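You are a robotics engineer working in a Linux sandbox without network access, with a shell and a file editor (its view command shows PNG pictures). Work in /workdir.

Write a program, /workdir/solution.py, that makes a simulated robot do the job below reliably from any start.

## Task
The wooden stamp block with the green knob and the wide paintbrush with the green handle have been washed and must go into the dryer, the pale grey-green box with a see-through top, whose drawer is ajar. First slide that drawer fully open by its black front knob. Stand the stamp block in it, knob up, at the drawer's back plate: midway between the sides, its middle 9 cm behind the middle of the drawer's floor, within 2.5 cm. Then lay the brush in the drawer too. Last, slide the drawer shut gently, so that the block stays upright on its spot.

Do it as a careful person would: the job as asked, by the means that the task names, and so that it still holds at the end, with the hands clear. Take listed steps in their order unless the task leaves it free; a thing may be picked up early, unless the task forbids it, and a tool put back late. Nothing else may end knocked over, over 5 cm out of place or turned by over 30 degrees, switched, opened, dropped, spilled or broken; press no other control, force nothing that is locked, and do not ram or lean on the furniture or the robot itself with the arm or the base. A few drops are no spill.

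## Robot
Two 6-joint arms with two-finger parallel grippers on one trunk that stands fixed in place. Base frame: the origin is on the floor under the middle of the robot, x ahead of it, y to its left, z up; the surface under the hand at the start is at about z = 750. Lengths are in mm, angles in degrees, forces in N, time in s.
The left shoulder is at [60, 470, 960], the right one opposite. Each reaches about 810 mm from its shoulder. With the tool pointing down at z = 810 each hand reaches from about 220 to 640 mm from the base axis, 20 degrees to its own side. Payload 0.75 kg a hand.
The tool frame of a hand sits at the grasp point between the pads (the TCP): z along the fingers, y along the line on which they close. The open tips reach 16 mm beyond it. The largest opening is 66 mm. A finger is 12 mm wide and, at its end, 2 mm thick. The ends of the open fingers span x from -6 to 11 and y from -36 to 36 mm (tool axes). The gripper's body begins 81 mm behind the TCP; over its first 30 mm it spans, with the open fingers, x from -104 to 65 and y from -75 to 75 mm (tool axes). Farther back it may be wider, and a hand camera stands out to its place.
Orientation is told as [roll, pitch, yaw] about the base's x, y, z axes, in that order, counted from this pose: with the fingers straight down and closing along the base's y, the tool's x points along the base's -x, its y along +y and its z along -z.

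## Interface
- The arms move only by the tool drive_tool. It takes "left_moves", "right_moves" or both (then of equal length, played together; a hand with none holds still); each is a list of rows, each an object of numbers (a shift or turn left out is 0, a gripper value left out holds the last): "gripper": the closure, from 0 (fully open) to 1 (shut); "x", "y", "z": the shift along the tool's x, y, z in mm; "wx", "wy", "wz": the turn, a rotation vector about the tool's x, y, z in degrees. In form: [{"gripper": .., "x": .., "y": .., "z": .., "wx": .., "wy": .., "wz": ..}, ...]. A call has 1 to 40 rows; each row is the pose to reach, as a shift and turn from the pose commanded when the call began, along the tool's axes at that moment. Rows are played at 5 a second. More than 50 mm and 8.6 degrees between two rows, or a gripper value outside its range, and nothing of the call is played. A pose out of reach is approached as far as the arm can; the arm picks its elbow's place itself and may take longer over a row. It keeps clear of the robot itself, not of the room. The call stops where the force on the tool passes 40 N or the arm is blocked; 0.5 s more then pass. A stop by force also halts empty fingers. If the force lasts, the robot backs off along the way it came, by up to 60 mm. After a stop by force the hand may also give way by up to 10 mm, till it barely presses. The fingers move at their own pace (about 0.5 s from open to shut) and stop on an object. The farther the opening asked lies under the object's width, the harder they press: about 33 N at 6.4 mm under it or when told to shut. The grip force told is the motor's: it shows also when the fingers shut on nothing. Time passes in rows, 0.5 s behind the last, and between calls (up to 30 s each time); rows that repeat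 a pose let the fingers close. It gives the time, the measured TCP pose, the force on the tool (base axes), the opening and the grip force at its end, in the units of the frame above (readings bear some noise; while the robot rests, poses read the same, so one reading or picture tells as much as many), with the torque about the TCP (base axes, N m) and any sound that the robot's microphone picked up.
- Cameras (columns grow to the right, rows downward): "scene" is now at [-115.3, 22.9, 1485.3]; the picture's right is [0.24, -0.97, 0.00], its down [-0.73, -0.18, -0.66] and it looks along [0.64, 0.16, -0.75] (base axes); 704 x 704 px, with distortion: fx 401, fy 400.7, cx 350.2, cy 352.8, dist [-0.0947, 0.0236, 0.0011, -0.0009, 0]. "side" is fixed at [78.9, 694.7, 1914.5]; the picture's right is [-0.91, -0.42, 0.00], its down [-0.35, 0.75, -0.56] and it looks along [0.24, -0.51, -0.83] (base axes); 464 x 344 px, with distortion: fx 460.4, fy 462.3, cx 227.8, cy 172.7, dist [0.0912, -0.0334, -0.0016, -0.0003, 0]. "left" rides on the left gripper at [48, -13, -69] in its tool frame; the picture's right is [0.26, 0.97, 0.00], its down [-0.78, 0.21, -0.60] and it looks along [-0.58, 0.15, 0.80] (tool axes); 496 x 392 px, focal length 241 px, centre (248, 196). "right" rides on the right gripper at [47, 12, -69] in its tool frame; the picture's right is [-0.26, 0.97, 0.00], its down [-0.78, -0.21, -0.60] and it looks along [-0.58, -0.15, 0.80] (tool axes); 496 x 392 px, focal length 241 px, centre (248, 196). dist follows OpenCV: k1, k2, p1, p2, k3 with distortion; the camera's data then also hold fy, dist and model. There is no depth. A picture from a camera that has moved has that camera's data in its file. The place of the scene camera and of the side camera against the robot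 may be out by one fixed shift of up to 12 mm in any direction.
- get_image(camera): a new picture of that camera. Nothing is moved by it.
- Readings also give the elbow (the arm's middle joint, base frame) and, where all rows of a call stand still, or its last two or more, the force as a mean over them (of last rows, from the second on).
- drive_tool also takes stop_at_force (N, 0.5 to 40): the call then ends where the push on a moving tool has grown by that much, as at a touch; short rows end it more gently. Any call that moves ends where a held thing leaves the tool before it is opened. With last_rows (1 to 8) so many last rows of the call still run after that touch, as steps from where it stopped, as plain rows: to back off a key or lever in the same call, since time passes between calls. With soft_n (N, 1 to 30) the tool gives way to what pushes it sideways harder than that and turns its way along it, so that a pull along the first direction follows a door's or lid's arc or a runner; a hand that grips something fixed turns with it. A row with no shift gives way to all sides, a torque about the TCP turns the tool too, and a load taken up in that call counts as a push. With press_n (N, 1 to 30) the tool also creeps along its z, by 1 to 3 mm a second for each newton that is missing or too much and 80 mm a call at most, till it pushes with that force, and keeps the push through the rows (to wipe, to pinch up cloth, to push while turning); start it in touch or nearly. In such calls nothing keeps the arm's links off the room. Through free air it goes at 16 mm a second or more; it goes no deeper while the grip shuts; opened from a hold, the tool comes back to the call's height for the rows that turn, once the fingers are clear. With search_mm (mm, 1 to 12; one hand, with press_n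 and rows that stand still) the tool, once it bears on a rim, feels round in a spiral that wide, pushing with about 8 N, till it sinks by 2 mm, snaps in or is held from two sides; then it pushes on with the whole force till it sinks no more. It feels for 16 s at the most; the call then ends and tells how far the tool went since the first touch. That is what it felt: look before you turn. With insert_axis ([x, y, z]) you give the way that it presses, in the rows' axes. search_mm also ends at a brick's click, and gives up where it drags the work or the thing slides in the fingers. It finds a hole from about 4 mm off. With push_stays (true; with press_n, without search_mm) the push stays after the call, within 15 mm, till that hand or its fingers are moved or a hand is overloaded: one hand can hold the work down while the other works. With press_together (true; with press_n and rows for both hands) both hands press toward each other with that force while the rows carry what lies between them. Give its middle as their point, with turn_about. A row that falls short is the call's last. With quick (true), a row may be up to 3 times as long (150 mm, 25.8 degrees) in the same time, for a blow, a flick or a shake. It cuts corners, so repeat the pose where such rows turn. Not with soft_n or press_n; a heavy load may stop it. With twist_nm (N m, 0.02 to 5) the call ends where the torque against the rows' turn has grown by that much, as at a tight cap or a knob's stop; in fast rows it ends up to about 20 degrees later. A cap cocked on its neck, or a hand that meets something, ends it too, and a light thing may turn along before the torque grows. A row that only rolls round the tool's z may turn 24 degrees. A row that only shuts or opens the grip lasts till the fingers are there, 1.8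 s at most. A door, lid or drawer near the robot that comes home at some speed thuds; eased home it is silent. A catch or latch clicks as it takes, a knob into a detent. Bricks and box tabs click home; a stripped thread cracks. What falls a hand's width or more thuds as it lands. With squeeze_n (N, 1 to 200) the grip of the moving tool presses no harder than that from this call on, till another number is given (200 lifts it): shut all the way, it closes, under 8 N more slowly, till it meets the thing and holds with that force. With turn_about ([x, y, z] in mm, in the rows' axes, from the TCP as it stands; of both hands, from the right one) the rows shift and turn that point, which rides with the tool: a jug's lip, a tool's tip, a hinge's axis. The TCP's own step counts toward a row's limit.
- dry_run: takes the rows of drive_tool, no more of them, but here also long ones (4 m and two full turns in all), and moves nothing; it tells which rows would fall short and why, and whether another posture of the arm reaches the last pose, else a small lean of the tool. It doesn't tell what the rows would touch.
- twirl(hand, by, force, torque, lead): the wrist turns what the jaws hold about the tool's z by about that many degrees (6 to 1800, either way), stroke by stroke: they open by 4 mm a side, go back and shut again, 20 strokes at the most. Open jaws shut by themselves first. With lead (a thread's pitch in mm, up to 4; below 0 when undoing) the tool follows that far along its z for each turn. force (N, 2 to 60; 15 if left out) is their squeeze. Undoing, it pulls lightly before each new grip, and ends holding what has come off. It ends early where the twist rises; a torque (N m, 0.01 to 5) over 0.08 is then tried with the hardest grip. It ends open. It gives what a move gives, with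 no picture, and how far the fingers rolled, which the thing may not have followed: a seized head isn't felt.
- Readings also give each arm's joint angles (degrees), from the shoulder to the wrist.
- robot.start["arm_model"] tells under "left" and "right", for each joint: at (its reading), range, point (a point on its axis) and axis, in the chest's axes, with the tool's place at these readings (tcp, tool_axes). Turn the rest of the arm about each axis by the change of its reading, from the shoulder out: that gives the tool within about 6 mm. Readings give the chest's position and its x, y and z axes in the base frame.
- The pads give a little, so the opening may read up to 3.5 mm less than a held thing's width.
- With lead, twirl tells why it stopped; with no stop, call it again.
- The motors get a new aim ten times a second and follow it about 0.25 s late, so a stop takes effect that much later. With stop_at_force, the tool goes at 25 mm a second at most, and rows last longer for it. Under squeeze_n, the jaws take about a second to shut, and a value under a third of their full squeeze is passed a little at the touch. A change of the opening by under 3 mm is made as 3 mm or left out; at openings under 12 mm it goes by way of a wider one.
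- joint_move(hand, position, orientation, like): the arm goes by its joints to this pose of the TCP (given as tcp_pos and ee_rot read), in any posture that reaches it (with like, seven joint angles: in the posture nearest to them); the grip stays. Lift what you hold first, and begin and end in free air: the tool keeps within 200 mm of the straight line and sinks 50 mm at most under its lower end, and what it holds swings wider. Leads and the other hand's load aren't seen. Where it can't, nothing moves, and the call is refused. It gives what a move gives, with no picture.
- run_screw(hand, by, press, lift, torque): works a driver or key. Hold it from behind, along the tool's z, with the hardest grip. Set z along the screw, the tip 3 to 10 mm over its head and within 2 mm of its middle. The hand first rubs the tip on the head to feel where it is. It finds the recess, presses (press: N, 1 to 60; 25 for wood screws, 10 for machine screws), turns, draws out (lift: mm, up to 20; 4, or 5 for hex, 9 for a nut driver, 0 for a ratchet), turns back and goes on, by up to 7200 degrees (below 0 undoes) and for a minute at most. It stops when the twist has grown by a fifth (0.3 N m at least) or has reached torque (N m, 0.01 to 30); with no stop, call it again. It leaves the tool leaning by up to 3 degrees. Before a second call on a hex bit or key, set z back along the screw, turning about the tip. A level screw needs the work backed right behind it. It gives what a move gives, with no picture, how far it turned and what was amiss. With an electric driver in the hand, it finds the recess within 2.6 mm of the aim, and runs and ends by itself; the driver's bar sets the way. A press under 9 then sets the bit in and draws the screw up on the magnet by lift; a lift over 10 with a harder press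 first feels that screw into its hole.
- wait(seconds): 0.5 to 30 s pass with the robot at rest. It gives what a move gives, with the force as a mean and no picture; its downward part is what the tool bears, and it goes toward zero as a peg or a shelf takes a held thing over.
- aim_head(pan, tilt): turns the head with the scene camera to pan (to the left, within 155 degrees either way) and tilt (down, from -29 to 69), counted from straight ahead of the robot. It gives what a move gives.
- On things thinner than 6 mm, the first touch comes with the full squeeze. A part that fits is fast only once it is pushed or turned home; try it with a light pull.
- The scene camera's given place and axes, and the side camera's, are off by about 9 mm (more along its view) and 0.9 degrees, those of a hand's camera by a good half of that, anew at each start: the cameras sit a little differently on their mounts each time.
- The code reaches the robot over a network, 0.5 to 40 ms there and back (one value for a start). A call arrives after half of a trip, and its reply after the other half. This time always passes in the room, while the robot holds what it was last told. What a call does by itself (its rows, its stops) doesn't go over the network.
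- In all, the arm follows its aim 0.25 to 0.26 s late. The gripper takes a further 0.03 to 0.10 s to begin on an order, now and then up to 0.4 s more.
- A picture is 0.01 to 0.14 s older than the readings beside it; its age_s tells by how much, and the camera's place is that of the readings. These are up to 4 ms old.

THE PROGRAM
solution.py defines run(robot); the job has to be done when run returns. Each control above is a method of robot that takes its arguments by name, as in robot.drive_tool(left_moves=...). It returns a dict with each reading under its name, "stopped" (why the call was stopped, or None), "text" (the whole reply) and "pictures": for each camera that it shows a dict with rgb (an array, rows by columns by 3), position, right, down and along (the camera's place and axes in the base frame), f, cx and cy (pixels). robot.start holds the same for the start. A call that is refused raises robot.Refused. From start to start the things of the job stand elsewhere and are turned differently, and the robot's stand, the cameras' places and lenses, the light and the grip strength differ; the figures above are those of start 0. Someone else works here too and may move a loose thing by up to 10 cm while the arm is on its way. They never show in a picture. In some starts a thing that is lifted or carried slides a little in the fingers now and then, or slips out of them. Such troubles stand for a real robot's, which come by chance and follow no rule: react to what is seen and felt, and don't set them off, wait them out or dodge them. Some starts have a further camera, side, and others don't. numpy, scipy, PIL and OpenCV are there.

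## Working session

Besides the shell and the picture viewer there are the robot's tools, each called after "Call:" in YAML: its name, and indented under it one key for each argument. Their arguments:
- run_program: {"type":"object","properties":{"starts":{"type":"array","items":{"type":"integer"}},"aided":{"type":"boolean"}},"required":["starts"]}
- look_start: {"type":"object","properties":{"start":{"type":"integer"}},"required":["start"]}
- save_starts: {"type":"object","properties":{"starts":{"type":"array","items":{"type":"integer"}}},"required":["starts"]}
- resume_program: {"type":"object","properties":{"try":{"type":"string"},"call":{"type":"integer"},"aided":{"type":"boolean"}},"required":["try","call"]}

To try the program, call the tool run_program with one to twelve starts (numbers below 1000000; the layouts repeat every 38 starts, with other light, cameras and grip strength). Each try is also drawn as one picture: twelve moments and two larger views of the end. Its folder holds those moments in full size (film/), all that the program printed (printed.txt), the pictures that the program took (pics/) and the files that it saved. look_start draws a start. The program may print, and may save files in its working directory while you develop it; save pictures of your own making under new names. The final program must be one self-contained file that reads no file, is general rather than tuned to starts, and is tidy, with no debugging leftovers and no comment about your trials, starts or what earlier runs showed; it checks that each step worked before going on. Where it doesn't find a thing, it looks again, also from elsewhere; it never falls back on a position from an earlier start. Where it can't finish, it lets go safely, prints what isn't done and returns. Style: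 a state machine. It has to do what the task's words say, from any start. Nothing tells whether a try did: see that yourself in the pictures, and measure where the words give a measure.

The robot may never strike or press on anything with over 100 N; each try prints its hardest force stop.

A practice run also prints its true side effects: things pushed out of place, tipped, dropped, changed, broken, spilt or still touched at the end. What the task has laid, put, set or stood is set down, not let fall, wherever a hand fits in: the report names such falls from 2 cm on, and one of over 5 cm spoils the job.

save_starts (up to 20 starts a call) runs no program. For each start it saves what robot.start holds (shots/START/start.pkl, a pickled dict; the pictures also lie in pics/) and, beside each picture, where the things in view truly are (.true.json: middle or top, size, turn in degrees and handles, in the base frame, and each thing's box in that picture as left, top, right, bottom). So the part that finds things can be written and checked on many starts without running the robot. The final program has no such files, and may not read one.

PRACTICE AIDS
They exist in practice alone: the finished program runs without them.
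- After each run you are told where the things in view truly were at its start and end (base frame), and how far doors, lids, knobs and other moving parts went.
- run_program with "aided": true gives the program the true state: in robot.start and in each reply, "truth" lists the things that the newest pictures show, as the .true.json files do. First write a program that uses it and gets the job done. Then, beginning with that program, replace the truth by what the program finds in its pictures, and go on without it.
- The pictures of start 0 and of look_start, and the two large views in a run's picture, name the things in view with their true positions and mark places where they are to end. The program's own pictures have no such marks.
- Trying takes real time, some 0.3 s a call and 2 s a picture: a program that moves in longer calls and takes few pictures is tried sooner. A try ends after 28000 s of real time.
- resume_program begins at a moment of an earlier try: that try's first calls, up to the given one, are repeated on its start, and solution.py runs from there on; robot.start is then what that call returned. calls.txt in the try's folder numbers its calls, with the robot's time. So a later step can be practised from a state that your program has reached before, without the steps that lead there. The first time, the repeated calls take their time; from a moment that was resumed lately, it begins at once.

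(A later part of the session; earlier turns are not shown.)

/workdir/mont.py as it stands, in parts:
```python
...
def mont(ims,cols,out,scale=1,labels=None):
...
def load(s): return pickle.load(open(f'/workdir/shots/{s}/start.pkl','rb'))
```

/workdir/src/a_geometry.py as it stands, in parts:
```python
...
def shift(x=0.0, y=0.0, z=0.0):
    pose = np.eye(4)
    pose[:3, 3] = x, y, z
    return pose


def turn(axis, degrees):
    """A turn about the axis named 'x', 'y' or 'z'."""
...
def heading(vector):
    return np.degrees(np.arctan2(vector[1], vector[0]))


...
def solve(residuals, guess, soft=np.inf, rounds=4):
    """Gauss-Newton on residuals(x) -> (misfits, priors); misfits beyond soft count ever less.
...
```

```bash
cd /workdir; cat src/c_dryer.py; cat summ.py; cat mont.py; cat geo.py
```

```text
# ---------------------------------------------------------------- pictures

class View:
    """A picture with its lens and the camera's pose (x right, y down, z along)."""

    def __init__(self, picture, arm=None):
        self.rgb, self.arm = picture["rgb"], arm
        self.smooth = cv2.GaussianBlur(self.rgb.astype(np.float32), (0, 0), 0.8)
        self.focal = np.array([picture["f"], picture.get("fy", picture["f"])])
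        self.centre = np.array([picture["cx"], picture["cy"]]) - 0.5
        self.dist = np.array(picture.get("dist", np.zeros(5)), float)
        self.told = camera_pose(picture["position"], picture["right"], picture["along"])
        self.pose = self.told
        self.clear = np.ones(self.rgb.shape[:2], np.uint8)
        if arm:
            self.read, self.width = arm.read, arm.width

    def project(self, points, pose=None):
        local = apply(inverse(self.pose if pose is None else pose), points)
        flat = np.clip(local[..., :2] / np.maximum(local[..., 2:], 1), -20, 20)
        r2 = np.minimum((flat ** 2).sum(-1, keepdims=True), 3)
        k1, k2, p1, p2 = self.dist[:4]
        skew = np.array([p2, p1])
        flat = flat * (1 + k1 * r2 + k2 * r2 * r2 + 2 * (flat @ skew)[..., None]) + skew * r2
        return flat * self.focal + self.centre

    def rays(self, pixels):
        flat = (np.array(pixels, float).reshape(-1, 1, 2) - self.centre) / self.focal
        flat = cv2.undistortPoints(flat, np.eye(3), self.dist)[:, 0]
        return unit(np.c_[flat, np.ones(len(flat))]) @ self.pose[:3, :3].T

    def on_level(self, pixels, z):
        rays, eye = self.rays(pixels), self.pose[:3, 3]
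        return eye + rays * (z - eye[2]) / np.minimum(rays[:, 2:], -0.01)

    def shows(self, pixels):
        """Which pixels lie in the picture and clear of the hand's own fingers."""
        size = np.array(self.clear.shape[::-1])
        index = np.clip(np.round(pixels), 0, size - 1).astype(int)
        inside = ((pixels > 2) & (pixels < size - 3)).all(-1)
        return inside & (self.clear[index[..., 1], index[..., 0]] > 0)


def sample(image, pixels):
    return map_coordinates(image, [pixels[..., 1], pixels[..., 0]], order=1, mode="nearest")


@dataclass
class Edges:
    """Points on a model's edges, the edges' directions, and the way to their brighter side."""
    points: np.ndarray
    along: np.ndarray
    brighter: np.ndarray

    @classmethod
    def of(cls, lines):
        parts = [(np.linspace(a, b, count), np.tile(unit(np.subtract(b, a)), (count, 1)),
                  np.tile(brighter, (count, 1))) for a, b, brighter, count in lines]
        return cls(*(np.vstack(column) for column in zip(*parts)))

    def match(self, view, image, pose, reach, least):
        """Per point: whether a step in brightness lies within reach, where, and its normal."""
        pixels = view.project(self.points, pose)
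        normals = unit(view.project(self.points + self.along, pose) - pixels)[:, ::-1] * (-1, 1)
        toward = view.project(self.points + self.brighter, pose) - pixels
        normals *= np.sign((normals * toward).sum(1))[:, None]
        steps = np.arange(-reach - 1, reach + 1.01, 0.5)
        profile = sample(image, pixels[:, None] + normals[:, None] * steps[:, None])
        steps = steps[2:-2]
        rise = (profile[:, 4:] - profile[:, :-4]) / (profile.max(1)[:, None] + 25)
        rise *= 1 - 0.4 * (steps / reach) ** 2
        rows, best = np.arange(len(rise)), np.clip(rise.argmax(1), 1, len(steps) - 2)
        before, peak, after = (rise[rows, best + k] for k in (-1, 0, 1))
        fine = np.clip((before - after) / np.minimum(before - 2 * peak + after, -1e-9) / 2, -1, 1)
        return peak > least, pixels + normals * (steps[best] + fine / 2)[:, None], normals


# ---------------------------------------------------------------- the dryer
# The dryer's frame lies on the desk under the middle of the housing's front:
# x points into the housing, y to its left.

DESK_Z = 750.0
DRAWER_TRAVEL = 205.0
KNOB = np.array([-24.0, 0.0, 58.0])
KNOB_RADIUS = 12.0
PLATE_FRONT, PLATE_BACK, PLATE_HALF, PLATE_LOW, PLATE_TOP = -6.8, -1.0, 134.2, 9.6, 102.0
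HOUSING_DEPTH, HOUSING_HALF, HOUSING_TOP = 270.0, 135.0, 104.0
WINDOW_FRONT, WINDOW_BACK, WINDOW_HALF = 21.0, 199.3, 114.1
PLATE_POINTS = 88


def dryer_edges(opening, eye):
    """The pale front plate's outline, then the edges of the housing's top, seen from eye."""
    front, back, top = PLATE_FRONT - opening, PLATE_BACK - opening, HOUSING_TOP
    end = PLATE_HALF - 6
    lines = [((front, -end, PLATE_LOW), (front, end, PLATE_LOW), UP, 30),
             ((back, -end, PLATE_TOP), (back, end, PLATE_TOP), -UP, 30)]
    for side in (1, -1):
        x, y = back if eye[1] * side > PLATE_HALF else front, side * PLATE_HALF
        lines.append(((x, y, PLATE_LOW + 6), (x, y, PLATE_TOP - 6), (0, -side, 0), 14))
    for side in (1, -1):
        y = side * WINDOW_HALF
        lines.append(((WINDOW_FRONT + 6, y, top), (WINDOW_BACK - 6, y, top), (0, side, 0), 14))
        if eye[1] * side < HOUSING_HALF:
            y = side * HOUSING_HALF
            lines.append(((6, y, top), (HOUSING_DEPTH - 6, y, top), (0, -side, 0), 14))
    for x, z, brighter in ((0, PLATE_TOP, UP), (WINDOW_FRONT, top, (-1, 0, 0)),
                           (WINDOW_BACK, top, (1, 0, 0)), (HOUSING_DEPTH, top, (-1, 0, 0))):
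        lines.append(((x, 6 - WINDOW_HALF, z), (x, WINDOW_HALF - 6, z), brighter, 14))
    return Edges.of(lines)


def match_dryer(view, pose, opening, reach):
    """Matches the dryer's edges for a camera at pose in the dryer's frame."""
    eye = pose[:3, 3]
    edges = dryer_edges(opening, eye)
    found, pixels, normals = edges.match(view, view.smooth[..., 2], pose, reach, 0.04)
    on_plate = np.arange(len(found)) < PLATE_POINTS
    part = (-opening - 3 - eye[0]) / (edges.points[:, 0] - eye[0] + 1e-9)
    crossing = eye + (edges.points - eye) * part[:, None]
    hidden = (~on_plate & (part > 0) & (part < 1) & (np.abs(crossing[:, 1]) < PLATE_HALF)
              & (crossing[:, 2] < PLATE_TOP + 5))
    shown = view.shows(view.project(edges.points, pose)) & ~hidden
    use = found & shown
    return edges.points[use], pixels[use], normals[use], on_plate[use], shown.sum()


@dataclass
class Sighting:
    """The dryer as one picture shows it."""
    view: View
    pose: np.ndarray      # the camera in the dryer's frame
    opening: float
    weight: np.ndarray    # whitens a gap from that pose
    plate_hits: int
    housing_hits: int
    share: float          # of the edge points in sight, those that fit


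def fit_dryer(view, guess, opening, doubt, reaches, start=np.zeros(7)):
    """Fits the camera's pose and the drawer's opening; doubt is (mm, degrees, mm of opening)."""
    spread, x = np.repeat(doubt, (3, 3, 1)), start
    for reach in reaches:
        points, pixels, normals, on_plate, shown = match_dryer(
            view, guess @ nudge(x[:6]), opening + x[6], reach)
        if len(points) < 30:
            return None
        points[on_plate, 0] += x[6]

        def residuals(x):
            moved = points - np.outer(on_plate, (x[6], 0, 0))
            misses = view.project(moved, guess @ nudge(x[:6])) - pixels
            return (misses * normals).sum(1), x / spread

        x, misfits, information = solve(residuals, x, reach / 4, 3)
    hits = np.abs(misfits) < 0.8
    slack = np.diag(np.repeat((1.2, 0.15), 3) ** 2)
    weight = np.linalg.cholesky(np.linalg.inv(2 * np.linalg.inv(information)[:6, :6] + slack)).T
    return Sighting(view, guess @ nudge(x[:6]), opening + x[6], weight,
                    hits[on_plate].sum(), hits[~on_plate].sum(), hits.sum() / shown)


def dark_spots(view, radius):
    """Pixels at which a dark disc of that radius lies on a pale ground, the clearest first."""
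    size = int(radius * 2.2) + 1
    distance = np.hypot(*np.mgrid[-size:size + 1, -size:size + 1]) / radius
    disc, ring = (distance < 0.75) * 1.0, ((distance > 1.4) & (distance < 2.1)) * 1.0
    score = (cv2.filter2D(view.smooth[..., 2], -1, ring / ring.sum())
             - 1.4 * cv2.filter2D(view.smooth.max(2), -1, disc / disc.sum())) * view.clear
    peaks = np.argwhere((score == cv2.dilate(score, np.ones((size, size)))) & (score > 5))
    return peaks[np.argsort(-score[tuple(peaks.T)])][:, ::-1].astype(float)


def best_sighting(sightings):
    good = [s for s in sightings
            if s and s.plate_hits >= 35 and s.housing_hits >= 20 and s.share > 0.55]
    return max(good, key=lambda s: s.plate_hits + s.housing_hits, default=None)


def search_dryer(view):
    """Looks all over a picture from the head for the black knob within the dryer's edges."""
    spots = dark_spots(view, KNOB_RADIUS * view.focal[0] / 950)
    knobs = view.on_level(spots, DESK_Z + KNOB[2]) if len(spots) else []
    trials = []
    for knob in [knob for knob in knobs if np.hypot(*knob[:2]) < 1100][:8]:
        facing = heading(knob - view.pose[:3, 3])
        for yaw, opening in itertools.product(facing + np.arange(-72, 73, 4), range(10, 210, 20)):
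            dryer = shift(*knob) @ turn("z", yaw) @ shift(*(-KNOB + (opening, 0, 0)))
            guess = inverse(dryer) @ view.pose
            trials.append((len(match_dryer(view, guess, opening, 2.5)[0]), guess, opening))
    trials.sort(key=lambda trial: -trial[0])
    return best_sighting(fit_dryer(view, guess, opening, (30, 3, 30), (6, 4, 3, 2, 2))
                         for _, guess, opening in trials[:12])


def sight_dryer(view, dryer, opening, opening_doubt=3.0):
    """Finds the dryer in a picture whose camera may be several degrees off."""
    guess = inverse(dryer) @ view.pose
    knob = apply(inverse(guess), KNOB - (opening, 0, 0))
    starts = [np.zeros(7)]
    spots = dark_spots(view, KNOB_RADIUS * view.focal[0] / np.linalg.norm(knob))
    rays = view.rays(spots) @ view.pose[:3, :3] if len(spots) else []
    for ray in [ray for ray in rays if ray @ unit(knob) > np.cos(np.radians(16))][:2]:
        onto = np.degrees(np.cross(ray, unit(knob)))
        for roll, nearer in itertools.product((0, -5, 5), (0, -18, 18)):
            starts.append(np.r_[unit(knob) * nearer, onto + unit(knob) * roll, 0])
    return best_sighting(fit_dryer(view, guess, opening, (20, 6, opening_doubt),
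                                   (9, 6, 4, 3, 2.5), start) for start in starts)


# ---------------------------------------------------------------- self-calibration

class Survey:
    """Ties the arms, the cameras and the dryer together from all sightings of the dryer."""

    def __init__(self, arms):
        self.arms, self.sightings = arms, []
        self.origin = np.eye(4)
        self.mounts = {side: arm.mount for side, arm in arms.items()}
        self.spread = np.r_[50, 50, 2, 10, 9, 9, 9, 0.6, 0.6, 0.6,
                            np.tile([0.8, 1.2, 1.8, 2.5, 2.5, 2.5, 4, 3, 5, 0.4, 0.4, 0.4], 2)]
        self.values = np.zeros(len(self.spread))

    @staticmethod
    def part(side):
        first = 10 if side == "left" else 22
        return slice(first, first + 6), slice(first + 6, first + 12)

    def dryer(self, values=None):
        x, y, z, yaw = (self.values if values is None else values)[:4]
        return self.origin @ shift(x, y, z) @ turn("z", yaw)

    def camera(self, view, values=None):
        values = self.values if values is None else values
        if not view.arm:
            return view.told @ nudge(values[4:10])
        offsets, mount = self.part(view.arm.side)
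        return (view.arm.forward(view.read + values[offsets]) @ self.mounts[view.arm.side]
                @ nudge(values[mount]))

    def add(self, sighting):
        if not self.sightings:
            seen = sighting.view.pose @ inverse(sighting.pose)
            self.origin = shift(*seen[:2, 3], DESK_Z) @ turn("z", heading(seen[:3, 0]))
        self.sightings.append(sighting)

        def residuals(values):
            back = inverse(self.dryer(values))
            misfits = [s.weight @ gap(s.pose, back @ self.camera(s.view, values))
                       for s in self.sightings]
            return np.concatenate(misfits), values / self.spread

        solve(residuals, self.values, rounds=1)
        self.values = solve(residuals, solve(residuals, self.values, rounds=2)[0], 2.5, 2)[0]
        for side, arm in self.arms.items():
            offsets, mount = self.part(side)
            arm.offsets, arm.mount = self.values[offsets], self.mounts[side] @ nudge(self.values[mount])


import json,pickle,glob,os
for s in sorted(int(x) for x in os.listdir('shots')):
    d=pickle.load(open(f'shots/{s}/start.pkl','rb'))
    T={}
    for f in glob.glob(f'shots/{s}/pics/*.true.json'):
        for t in json.load(open(f))['things']: T[t['name']]=t
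    dr=T.get('dryer drawer',{}); st=T.get('rubber stamp',{}); b=T.get('wide brush',{}); tr=T.get('dryer tray',{})
    print(s,'side' in d['pictures'], 'knob',dr.get('handles'),dr.get('axis'),dr.get('now'),dr.get('shut_open'),'tray',tr.get('top'),tr.get('size'),'| stamp',st.get('centre'),st.get('size'),st.get('yaw'),'| brush',b.get('centre'),b.get('size'),b.get('yaw'))
    print('      L',d['left_tcp_pos'],'R',d['right_tcp_pos'],d['head pan, tilt'],d['chest position'],d['pictures']['scene']['position'],d['pictures']['scene']['rgb'].shape, d['pictures']['left']['rgb'].shape,[k for k in T if k not in('dryer drawer','rubber stamp','wide brush','dryer tray')])
import sys,pickle,numpy as np,cv2
def mont(ims,cols,out,scale=1,labels=None):
    ims=[cv2.resize(i,None,fx=scale,fy=scale,interpolation=cv2.INTER_AREA if scale<1 else cv2.INTER_CUBIC) for i in ims]
    h=max(i.shape[0] for i in ims); w=max(i.shape[1] for i in ims)
    rows=(len(ims)+cols-1)//cols
    M=np.zeros((rows*h,cols*w,3),np.uint8)
    for k,i in enumerate(ims):
        i=i.copy()
        if labels: cv2.putText(i,str(labels[k]),(4,16),cv2.FONT_HERSHEY_SIMPLEX,0.55,(255,255,0),2)
        M[k//cols*h:k//cols*h+i.shape[0],k%cols*w:k%cols*w+i.shape[1]]=i
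    cv2.imwrite(out,M[...,::-1])
def load(s): return pickle.load(open(f'/workdir/shots/{s}/start.pkl','rb'))
import numpy as np, cv2, json, glob, pickle
def camR(p): return np.array([p['right'],p['down'],p['along']],float)
def K(p): return np.array([[p['f'],0,p['cx']],[0,p.get('fy',p['f']),p['cy']],[0,0,1.]])
def D(p): return np.array(p.get('dist',np.zeros(5)),float)
def proj(p,X):
    X=np.atleast_2d(np.array(X,float)); c=(X-np.array(p['position']))@camR(p).T
    return cv2.projectPoints(c,np.zeros(3),np.zeros(3),K(p),D(p))[0][:,0]
def ray(p,uv):
    n=cv2.undistortPoints(np.array(uv,float).reshape(-1,1,2),K(p),D(p))[:,0]
    return np.c_[n,np.ones(len(n))]@camR(p)
def hit(p,uv,z):
    r=ray(p,uv); o=np.array(p['position']); return o+r*((z-o[2])/r[:,2])[:,None]
def truth(s):
    T={}
    for f in glob.glob(f'/workdir/shots/{s}/pics/*.true.json'):
        for t in json.load(open(f))['things']: T[t['name']]=t
    return T
```

```bash
cd /workdir; python3 summ.py | grep -v '^      ' | cut -c1-260; cat solution.py; cat t2.py | head -30; cat lib0.py
```

```text
0 True knob [[548.0, 185.0, 808.0]] [-1.0, 0.0, 0.0] 50.0 [0.0, 205.0] tray [682.0, 185.0, 765.0] [244.0, 212.0] | stamp [325.0, 196.0, 783.0] [60.0, 28.0, 66.0] -90.0 | brush [318.0, 2.0, 756.0] [185.0, 12.0, 12.0] -2.0
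1 True knob [[548.0, 185.0, 808.0]] [-1.0, 0.0, 0.0] 50.0 [0.0, 205.0] tray [682.0, 185.0, 765.0] [244.0, 212.0] | stamp [280.0, 177.0, 783.0] [60.0, 28.0, 66.0] -90.0 | brush [281.0, 70.0, 756.0] [185.0, 12.0, 12.0] -26.0
2 True knob [[598.0, 135.0, 808.0]] [-1.0, 0.0, 0.0] 50.0 [0.0, 205.0] tray [732.0, 135.0, 765.0] [244.0, 212.0] | stamp [391.0, 161.0, 783.0] [60.0, 28.0, 66.0] -90.0 | brush [281.0, -172.0, 756.0] [185.0, 12.0, 12.0] 98.0
3 True knob [[548.0, 185.0, 808.0]] [-1.0, 0.0, 0.0] 50.0 [0.0, 205.0] tray [682.0, 185.0, 765.0] [244.0, 212.0] | stamp [318.0, 198.0, 783.0] [60.0, 28.0, 66.0] -90.0 | brush [235.0, 1.0, 756.0] [185.0, 12.0, 12.0] 93.0
4 True knob [[598.0, 135.0, 808.0]] [-1.0, 0.0, 0.0] 50.0 [0.0, 205.0] tray [732.0, 135.0, 765.0] [244.0, 212.0] | stamp [334.0, 101.0, 783.0] [60.0, 28.0, 66.0] -90.0 | brush [492.0, 99.0, 756.0] [185.0, 12.0, 12.0] 175.0
5 True knob [[548.0, 135.0, 808.0]] [-1.0, 0.0, 0.0] 50.0 [0.0, 205.0] tray [682.0, 135.0, 765.0] [244.0, 212.0] | stamp [339.0, 132.0, 783.0] [60.0, 28.0, 66.0] -90.0 | brush [325.0, -199.0, 756.0] [185.0, 12.0, 12.0] 107.0
6 True knob [[498.0, 185.0, 808.0]] [-1.0, 0.0, 0.0] 50.0 [0.0, 205.0] tray [632.0, 185.0, 765.0] [244.0, 212.0] | stamp [248.0, 175.0, 783.0] [60.0, 28.0, 66.0] -90.0 | brush [332.0, -76.0, 756.0] [185.0, 12.0, 12.0] 151.0
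7 True knob [[548.0, 135.0, 808.0]] [-1.0, 0.0, 0.0] 50.0 [0.0, 205.0] tray [682.0, 135.0, 765.0] [244.0, 212.0] | stamp [286.0, 169.0, 783.0] [60.0, 28.0, 66.0] -90.0 | brush [448.0, 58.0, 756.0] [185.0, 12.0, 12.0] -131.0
8 True knob [[498.0, 185.0, 808.0]] [-1.0, 0.0, 0.0] 50.0 [0.0, 205.0] tray [632.0, 185.0, 765.0] [244.0, 212.0] | stamp [237.0, 211.0, 783.0] [60.0, 28.0, 66.0] -90.0 | brush [281.0, -118.0, 756.0] [185.0, 12.0, 12.0] 57.0
9 True knob [[598.0, 135.0, 808.0]] [-1.0, 0.0, 0.0] 50.0 [0.0, 205.0] tray [732.0, 135.0, 765.0] [244.0, 212.0] | stamp [343.0, 141.0, 783.0] [60.0, 28.0, 66.0] -90.0 | brush [425.0, -167.0, 756.0] [185.0, 12.0, 12.0] 70.0
10 True knob [[498.0, 185.0, 808.0]] [-1.0, 0.0, 0.0] 50.0 [0.0, 205.0] tray [632.0, 185.0, 765.0] [244.0, 212.0] | stamp [242.0, 173.0, 783.0] [60.0, 28.0, 66.0] -90.0 | brush [312.0, -26.0, 756.0] [185.0, 12.0, 12.0] 138.0
11 True knob [[498.0, 185.0, 808.0]] [-1.0, 0.0, 0.0] 50.0 [0.0, 205.0] tray [632.0, 185.0, 765.0] [244.0, 212.0] | stamp [237.0, 153.0, 783.0] [60.0, 28.0, 66.0] -90.0 | brush [296.0, -45.0, 756.0] [185.0, 12.0, 12.0] 58.0
12 True knob [[363.0, 483.0, 808.0]] [-0.71, -0.71, 0.0] 50.0 [0.0, 205.0] tray [457.0, 578.0, 765.0] [244.0, 212.0] | stamp [192.0, 286.0, 783.0] [60.0, 28.0, 66.0] -45.0 | brush [388.0, 100.0, 756.0] [185.0, 12.0, 12.0] 133.0
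13 True knob [[498.0, 185.0, 808.0]] [-1.0, 0.0, 0.0] 50.0 [0.0, 205.0] tray [632.0, 185.0, 765.0] [244.0, 212.0] | stamp [265.0, 185.0, 783.0] [60.0, 28.0, 66.0] -90.0 | brush [282.0, -25.0, 756.0] [185.0, 12.0, 12.0] 72.0
14 True knob [[548.0, 135.0, 808.0]] [-1.0, 0.0, 0.0] 50.0 [0.0, 205.0] tray [682.0, 135.0, 765.0] [244.0, 212.0] | stamp [282.0, 130.0, 783.0] [60.0, 28.0, 66.0] -90.0 | brush [368.0, -35.0, 756.0] [185.0, 12.0, 12.0] -12.0
15 True knob [[548.0, 135.0, 808.0]] [-1.0, 0.0, 0.0] 50.0 [0.0, 205.0] tray [682.0, 135.0, 765.0] [244.0, 212.0] | stamp [283.0, 124.0, 783.0] [60.0, 28.0, 66.0] -90.0 | brush [468.0, 47.0, 756.0] [185.0, 12.0, 12.0] -179.0
16 True knob [[548.0, 135.0, 808.0]] [-1.0, 0.0, 0.0] 50.0 [0.0, 205.0] tray [682.0, 135.0, 765.0] [244.0, 212.0] | stamp [318.0, 135.0, 783.0] [60.0, 28.0, 66.0] -90.0 | brush [442.0, -38.0, 756.0] [185.0, 12.0, 12.0] -100.0
17 True knob [[598.0, 135.0, 808.0]] [-1.0, 0.0, 0.0] 50.0 [0.0, 205.0] tray [732.0, 135.0, 765.0] [244.0, 212.0] | stamp [382.0, 140.0, 783.0] [60.0, 28.0, 66.0] -90.0 | brush [476.0, 61.0, 756.0] [185.0, 12.0, 12.0] -117.0
18 True knob [[548.0, 135.0, 808.0]] [-1.0, 0.0, 0.0] 50.0 [0.0, 205.0] tray [682.0, 135.0, 765.0] [244.0, 212.0] | stamp [302.0, 118.0, 783.0] [60.0, 28.0, 66.0] -90.0 | brush [437.0, 89.0, 756.0] [185.0, 12.0, 12.0] 173.0
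19 True knob [[548.0, 135.0, 808.0]] [-1.0, 0.0, 0.0] 50.0 [0.0, 205.0] tray [682.0, 135.0, 765.0] [244.0, 212.0] | stamp [341.0, 102.0, 783.0] [60.0, 28.0, 66.0] -90.0 | brush [320.0, 0.0, 756.0] [185.0, 12.0, 12.0] -156.0
20 True knob [[598.0, 185.0, 808.0]] [-1.0, 0.0, 0.0] 50.0 [0.0, 205.0] tray [732.0, 185.0, 765.0] [244.0, 212.0] | stamp [373.0, 192.0, 783.0] [60.0, 28.0, 66.0] -90.0 | brush [353.0, -119.0, 756.0] [185.0, 12.0, 12.0] 26.0
21 True knob [[598.0, 185.0, 808.0]] [-1.0, 0.0, 0.0] 50.0 [0.0, 205.0] tray [732.0, 185.0, 765.0] [244.0, 212.0] | stamp [363.0, 217.0, 783.0] [60.0, 28.0, 66.0] -90.0 | brush [267.0, -46.0, 756.0] [185.0, 12.0, 12.0] -47.0
22 True knob [[598.0, 185.0, 808.0]] [-1.0, 0.0, 0.0] 50.0 [0.0, 205.0] tray [732.0, 185.0, 765.0] [244.0, 212.0] | stamp [344.0, 161.0, 783.0] [60.0, 28.0, 66.0] -90.0 | brush [274.0, -107.0, 756.0] [185.0, 12.0, 12.0] 32.0
23 True knob [[598.0, 185.0, 808.0]] [-1.0, 0.0, 0.0] 50.0 [0.0, 205.0] tray [732.0, 185.0, 765.0] [244.0, 212.0] | stamp [350.0, 200.0, 783.0] [60.0, 28.0, 66.0] -90.0 | brush [300.0, -41.0, 756.0] [185.0, 12.0, 12.0] -21.0
24 True knob [[548.0, 135.0, 808.0]] [-1.0, 0.0, 0.0] 50.0 [0.0, 205.0] tray [682.0, 135.0, 765.0] [244.0, 212.0] | stamp [300.0, 150.0, 783.0] [60.0, 28.0, 66.0] -90.0 | brush [244.0, -229.0, 756.0] [185.0, 12.0, 12.0] 91.0
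25 True knob [[548.0, 135.0, 808.0]] [-1.0, 0.0, 0.0] 50.0 [0.0, 205.0] tray [682.0, 135.0, 765.0] [244.0, 212.0] | stamp [285.0, 118.0, 783.0] [60.0, 28.0, 66.0] -90.0 | brush [314.0, -200.0, 756.0] [185.0, 12.0, 12.0] 142.0
26 True knob [[548.0, 185.0, 808.0]] [-1.0, 0.0, 0.0] 50.0 [0.0, 205.0] tray [682.0, 185.0, 765.0] [244.0, 212.0] | stamp [327.0, 220.0, 783.0] [60.0, 28.0, 66.0] -90.0 | brush [326.0, 93.0, 756.0] [185.0, 12.0, 12.0] -151.0
27 True knob [[645.0, 129.0, 808.0]] [-0.71, -0.71, 0.0] 50.0 [0.0, 205.0] tray [740.0, 224.0, 765.0] [244.0, 212.0] | stamp [474.0, -45.0, 783.0] [60.0, 28.0, 66.0] -45.0 | brush [391.0, -74.0, 756.0] [185.0, 12.0, 12.0] -38.0
28 True knob [[498.0, 185.0, 808.0]] [-1.0, 0.0, 0.0] 50.0 [0.0, 205.0] tray [632.0, 185.0, 765.0] [244.0, 212.0] | stamp [283.0, 208.0, 783.0] [60.0, 28.0, 66.0] -90.0 | brush [306.0, -180.0, 756.0] [185.0, 12.0, 12.0] 86.0
29 True knob [[548.0, 135.0, 808.0]] [-1.0, 0.0, 0.0] 50.0 [0.0, 205.0] tray [682.0, 135.0, 765.0] [244.0, 212.0] | stamp [283.0, 111.0, 783.0] [60.0, 28.0, 66.0] -90.0 | brush [356.0, -104.0, 756.0] [185.0, 12.0, 12.0] 89.0
30 True knob [[598.0, 135.0, 808.0]] [-1.0, 0.0, 0.0] 50.0 [0.0, 205.0] tray [732.0, 135.0, 765.0] [244.0, 212.0] | stamp [337.0, 106.0, 783.0] [60.0, 28.0, 66.0] -90.0 | brush [505.0, 35.0, 756.0] [185.0, 12.0, 12.0] 165.0
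31 True knob [[548.0, 185.0, 808.0]] [-1.0, 0.0, 0.0] 50.0 [0.0, 205.0] tray [682.0, 185.0, 765.0] [244.0, 212.0] | stamp [286.0, 202.0, 783.0] [60.0, 28.0, 66.0] -90.0 | brush [269.0, -99.0, 756.0] [185.0, 12.0, 12.0] 35.0
32 True knob [[598.0, 135.0, 808.0]] [-1.0, 0.0, 0.0] 50.0 [0.0, 205.0] tray [732.0, 135.0, 765.0] [244.0, 212.0] | stamp [333.0, 109.0, 783.0] [60.0, 28.0, 66.0] -90.0 | brush [530.0, 137.0, 756.0] [185.0, 12.0, 12.0] -149.0
33 True knob [[548.0, 135.0, 808.0]] [-1.0, 0.0, 0.0] 50.0 [0.0, 205.0] tray [682.0, 135.0, 765.0] [244.0, 212.0] | stamp [280.0, 166.0, 783.0] [60.0, 28.0, 66.0] -90.0 | brush [249.0, -24.0, 756.0] [185.0, 12.0, 12.0] 121.0
34 True knob [[598.0, 135.0, 808.0]] [-1.0, 0.0, 0.0] 50.0 [0.0, 205.0] tray [732.0, 135.0, 765.0] [244.0, 212.0] | stamp [391.0, 127.0, 783.0] [60.0, 28.0, 66.0] -90.0 | brush [447.0, -186.0, 756.0] [185.0, 12.0, 12.0] 71.0
35 True knob [[598.0, 135.0, 808.0]] [-1.0, 0.0, 0.0] 50.0 [0.0, 205.0] tray [732.0, 135.0, 765.0] [244.0, 212.0] | stamp [350.0, 150.0, 783.0] [60.0, 28.0, 66.0] -90.0 | brush [538.0, 70.0, 756.0] [185.0, 12.0, 12.0] -118.0
36 True knob [[575.0, 271.0, 808.0]] [-0.71, -0.71, 0.0] 50.0 [0.0, 205.0] tray [670.0, 366.0, 765.0] [244.0, 212.0] | stamp [423.0, 130.0, 783.0] [60.0, 28.0, 66.0] -45.0 | brush [442.0, -76.0, 756.0] [185.0, 12.0, 12.0] 117.0
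37 True knob [[548.0, 185.0, 808.0]] [-1.0, 0.0, 0.0] 50.0 [0.0, 205.0] tray [682.0, 185.0, 765.0] [244.0, 212.0] | stamp [319.0, 215.0, 783.0] [60.0, 28.0, 66.0] -90.0 | brush [325.0, 64.0, 756.0] [185.0, 12.0, 12.0] 130.0
import numpy as np, pickle, time
from scipy.spatial.transform import Rotation as Rot
R0=np.diag([-1.,1,-1])
def Rof(e): return Rot.from_euler('xyz',e,degrees=True).as_matrix()@R0
def eof(R): return Rot.from_matrix(R@R0).as_euler('xyz',degrees=True)
def ori(yaw,lean=0):
    return Rot.from_euler('ZY',[yaw,-lean],degrees=True).as_matrix()@R0
LOG=[]
class Arm:
    def __init__(s,robot,h):
        s.r=robot;s.h=h;s.last=robot.start
        s.p=np.array(robot.start[h+'_tcp_pos'],float);s.R=Rof(robot.start[h+'_ee_rot'])
    def go(s,p,R=None,step=30,g=None,hold=0,**kw):
        R=s.R if R is None else R
        p=np.array(p,float)
        d=s.R.T@(p-s.p); w=Rot.from_matrix(s.R.T@R).as_rotvec(degrees=True)
        n=int(max(1,np.ceil(np.linalg.norm(d)/step),np.ceil(np.linalg.norm(w)/7)))
        rows=[]
        for i in list(range(1,n+1))+[n]*hold:
            a=i/n; row=dict(zip(['x','y','z','wx','wy','wz'],map(float,np.r_[d*a,w*a])))
            if g is not None: row['gripper']=g
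            rows.append(row)
        o=s.r.drive_tool(**{s.h+'_moves':rows},**kw)
        s.p=p;s.R=R;s.last=o
        h=s.h
        print(h,'cmd',p.round(1),eof(R).round(1),'got',o[h+'_tcp_pos'],o[h+'_ee_rot'],'F',o[h+'_ft_force'],'w',o[h+'_width'],o[h+'_grip_force'],'t',o['time'],o['stopped'],list(o.get('pictures',{})))
        return o
    def snap(s,tag,cam=None):
        o=s.r.get_image(camera=cam or s.h)
        LOG.append(dict(tag=tag,cam=cam or s.h,pic=o['pictures'][cam or s.h],state={k:v for k,v in s.last.items() if k not in('pictures',)},cmd=(s.p.copy(),s.R.copy())))
        return o
def save(name='log.pkl'): pickle.dump(LOG,open(name,'wb'))
MM=np.array([[0,0,1.],[0,1,0],[-1,0,0]])
def ik(h,p,R):
    sg=1 if h=='right' else -1
    w=p-199.7*R[:,2]-[60,-470*sg,960]
    q1=np.arctan2(w[1],w[0]);r=np.hypot(w[0],w[1]);d=np.linalg.norm(w)
    a,b=305.9,300.
    if d>a+b-12 or d<150: return None
    el=np.arctan2(w[2],r);A=np.arccos((a*a+d*d-b*b)/(2*a*d));B=np.arccos((b*b+d*d-a*a)/(2*b*d))
    q2=np.pi/2-(el+A)-np.arctan2(59.5,300);f=B-el
    W=Rot.from_euler('ZY',[q1,f]).as_matrix().T@R@MM.T
    q5,q6,q7=Rot.from_matrix(W).as_euler('XYX',degrees=True)
    return np.array([sg*np.degrees(q1),np.degrees(q2),0,np.degrees(f-q2)+90,sg*q5,q6,sg*q7])
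def run(robot):
    A=dict(left=Arm(robot,'left'),right=Arm(robot,'right'))
    T={t['name']:t for t in robot.start['truth']}
    kn=np.array(T['dryer drawer']['handles'][0]);a=-np.array(T['dryer drawer']['axis']);yaw=np.degrees(np.arctan2(a[1],a[0]))
    rng=np.random.default_rng(1)
    A['right'].go([300,-400,1050],ori(0))
    for h,n in(('left',22),('right',8)):
        L=A[h];k=0
        if h=='right': A['left'].go([300,450,1050],ori(0)); L.go([330,-50,1000],ori(0))
        for it in range(5000):
            y=yaw+rng.uniform(-45,45);lean=rng.uniform(-10,35);R=ori(y,lean)@Rot.from_euler('z',rng.uniform(-15,15),degrees=True).as_matrix()
            look=R@np.array([-.62,0,.78]);tgt=kn+rng.normal(0,15,3)
            p=tgt-look*rng.uniform(260,380)-R@[48,0,-69]
            q=ik(h,p,R)
            if q is None or p[2]<900 or q[5]<20 or q[5]>115 or abs(q[4])>70 or p[0]<230: continue
            if np.linalg.norm(p-L.p)>260: continue
            L.go(p,R,hold=1);L.snap('c%d'%k);k+=1
            if k==n: break
    save()
from mont import *
from fit0 import *
import fit0
def dpose(s):
    T=truth(s);d=T['dryer drawer'];a=-np.array(d['axis']);a/=np.linalg.norm(a)
    return np.array(d['handles'][0])+a*77-[0,0,58],np.degrees(np.arctan2(a[1],a[0]))
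if __name__=='__main__':
    L=pickle.load(open('runs/003_start0/log.pkl','rb'))
    V=[(e['pic'],e['cam'],[625,185,750],0) for e in L[0:17]]
    for s in range(38):
        P=load(s)['pictures'];o,y=dpose(s)
        for c in('scene','left'): V.append((P[c],c,o,y))
    sh=dict(SH);keys=list(sh)[:-1]
    for it in range(3):
        Fs=[f for f in (fit(*v,50,sh) for v in V) if f and f['inl']>110 and f['rms']<.5 and f['cam']=='left']
        # Schur complement on shape
        A=np.eye(len(keys))*.05;b=np.zeros(len(keys))
        for f in Fs:
            def res(x):
                s=dict(sh);s.update({k:sh[k]+d for k,d in zip(keys,x[6:])})
                R=f['R']@Rot.from_rotvec(x[:3],degrees=True).as_matrix().T;c=f['c']+x[3:6];ok=f['ok']
                P=samples(s,50,f['c'])[0]
                if len(P)!=len(ok): raise ValueError
                return np.r_[((pr(f['p'],R,c,P[ok])-f['q'][ok])*f['n'][ok]).sum(1),(pr(f['p'],R,c,np.array([[s['ku']-50,0,58]]))[0]-f['k'])*.7]
            try: r=res(np.zeros(6+len(keys)))
            except ValueError: continue
            J=np.array([(res(e*.01)-r)/.01 for e in np.eye(6+len(keys))]).T
            w=1/(1+(r/.7)**2);H=J.T@(J*w[:,None]);g=J.T@(r*w)
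            Hi=np.linalg.inv(H[:6,:6]);A+=H[6:,6:]-H[6:,:6]@Hi@H[:6,6:];b+=g[6:]-H[6:,:6]@Hi@g[:6]
        A[1,1]+=1e3
import numpy as np, pickle, time
from scipy.spatial.transform import Rotation as Rot
R0=np.diag([-1.,1,-1])
def Rof(e): return Rot.from_euler('xyz',e,degrees=True).as_matrix()@R0
def eof(R): return Rot.from_matrix(R@R0).as_euler('xyz',degrees=True)
def ori(yaw,lean=0):
    return Rot.from_euler('ZY',[yaw,-lean],degrees=True).as_matrix()@R0
LOG=[]
class Arm:
    def __init__(s,robot,h):
        s.r=robot;s.h=h;s.last=robot.start
        s.p=np.array(robot.start[h+'_tcp_pos'],float);s.R=Rof(robot.start[h+'_ee_rot'])
    def go(s,p,R=None,step=30,g=None,hold=0,**kw):
        R=s.R if R is None else R
        p=np.array(p,float)
        d=s.R.T@(p-s.p); w=Rot.from_matrix(s.R.T@R).as_rotvec(degrees=True)
        n=int(max(1,np.ceil(np.linalg.norm(d)/step),np.ceil(np.linalg.norm(w)/7)))
        rows=[]
        for i in list(range(1,n+1))+[n]*hold:
            a=i/n; row=dict(zip(['x','y','z','wx','wy','wz'],map(float,np.r_[d*a,w*a])))
            if g is not None: row['gripper']=g
            rows.append(row)
        o=s.r.drive_tool(**{s.h+'_moves':rows},**kw)
        s.p=p;s.R=R;s.last=o
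        h=s.h
        print(h,'cmd',p.round(1),eof(R).round(1),'got',o[h+'_tcp_pos'],o[h+'_ee_rot'],'F',o[h+'_ft_force'],'w',o[h+'_width'],o[h+'_grip_force'],'t',o['time'],o['stopped'],list(o.get('pictures',{})))
        return o
    def snap(s,tag,cam=None):
        o=s.r.get_image(camera=cam or s.h)
        LOG.append(dict(tag=tag,cam=cam or s.h,pic=o['pictures'][cam or s.h],state={k:v for k,v in s.last.items() if k not in('pictures',)},cmd=(s.p.copy(),s.R.copy())))
        return o
def save(name='log.pkl'): pickle.dump(LOG,open(name,'wb'))
MM=np.array([[0,0,1.],[0,1,0],[-1,0,0]])
def ik(h,p,R):
    sg=1 if h=='right' else -1
    w=p-199.7*R[:,2]-[60,-470*sg,960]
    q1=np.arctan2(w[1],w[0]);r=np.hypot(w[0],w[1]);d=np.linalg.norm(w)
    a,b=305.9,300.
    if d>a+b-12 or d<150: return None
    el=np.arctan2(w[2],r);A=np.arccos((a*a+d*d-b*b)/(2*a*d));B=np.arccos((b*b+d*d-a*a)/(2*b*d))
    q2=np.pi/2-(el+A)-np.arctan2(59.5,300);f=B-el
    W=Rot.from_euler('ZY',[q1,f]).as_matrix().T@R@MM.T
    q5,q6,q7=Rot.from_matrix(W).as_euler('XYX',degrees=True)
    return np.array([sg*np.degrees(q1),np.degrees(q2),0,np.degrees(f-q2)+90,sg*q5,q6,sg*q7])
```

View /workdir/start0/pics/000_scene.png

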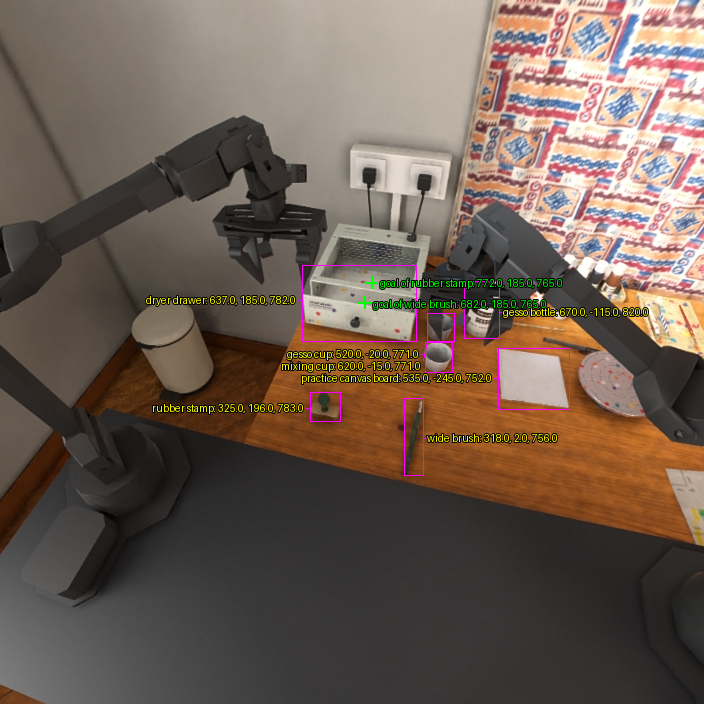

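View /workdir/runs/004_start0/film.png

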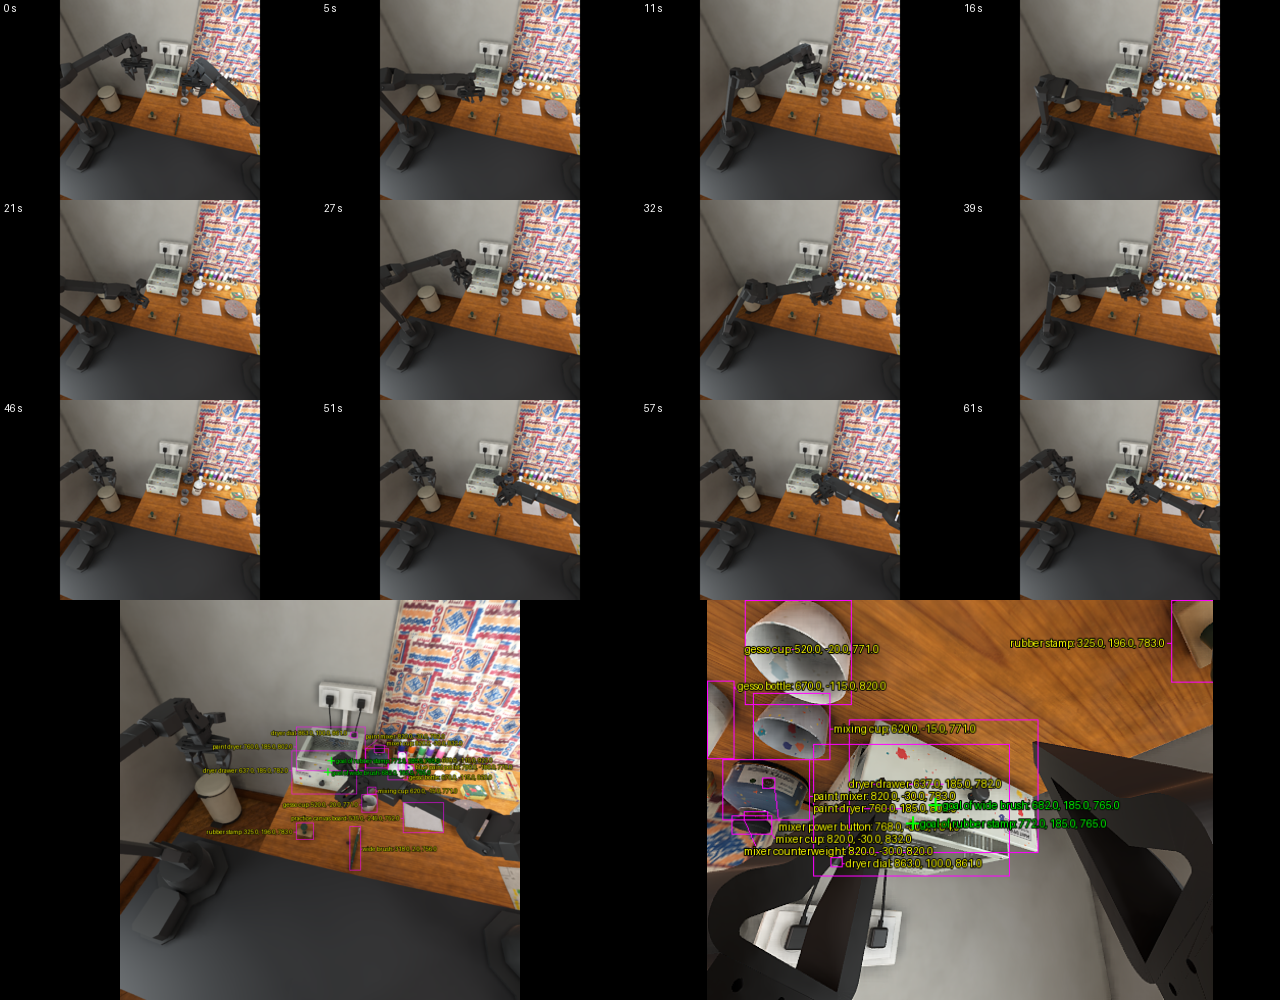

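```bash
mkdir -p /workdir/dev && cd /workdir && cat > build.py <<'EOF'
"""build.py [extra files...]: concatenates src/*.py and the extras into solution.py"""
import sys,glob
parts=sorted(glob.glob('/workdir/src/*.py'))+sys.argv[1:]
text='\n\n\n'.join(open(p).read().strip('\n') for p in parts)+'\n'
compile(text,'solution.py','exec')
open('/workdir/solution.py','w').write(text)
print(len(text.splitlines()),'lines')
EOF
cat > dev/lib.py <<'EOF'
import glob,sys,types,pickle,os
import numpy as np, cv2
sys.path.insert(0,'/workdir')
np.set_printoptions(precision=2,suppress=True,linewidth=200)
S=types.ModuleType('S'); sys.modules['S']=S
for p in sorted(glob.glob('/workdir/src/*.py')):
    exec(compile(open(p).read(),p,'exec'),S.__dict__)
globals().update({k:v for k,v in S.__dict__.items() if not k.startswith('__')})
from mont import mont,load
from geo import truth
class FakeRobot:
    class Refused(Exception): pass
    def __init__(s,start): s.start=start
def true_dryer(T):
    d=T['dryer drawer'];a=-np.array(d['axis'],float);a/=np.linalg.norm(a)
    o=np.array(d['handles'][0])+a*(27+d['now'])-[0,0,58]
    return shift(*o)@turn('z',heading(a))
EOF
python3 - <<'EOF'
import re
p='/workdir/src/c_dryer.py'
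s=open(p).read()
s=s.replace("        solve(residuals, self.values, rounds=1)\n","")
open(p,'w').write(s)
EOF
python3 - <<'EOF'
import sys; sys.path.insert(0,'/workdir/dev')
from lib import *
ims=[load(s)['pictures']['scene']['rgb'] for s in (12,27,36,24)]
mont(ims,2,'/workdir/v/a.png',1,[12,27,36,24])
EOF
```

```text
(no output)
```

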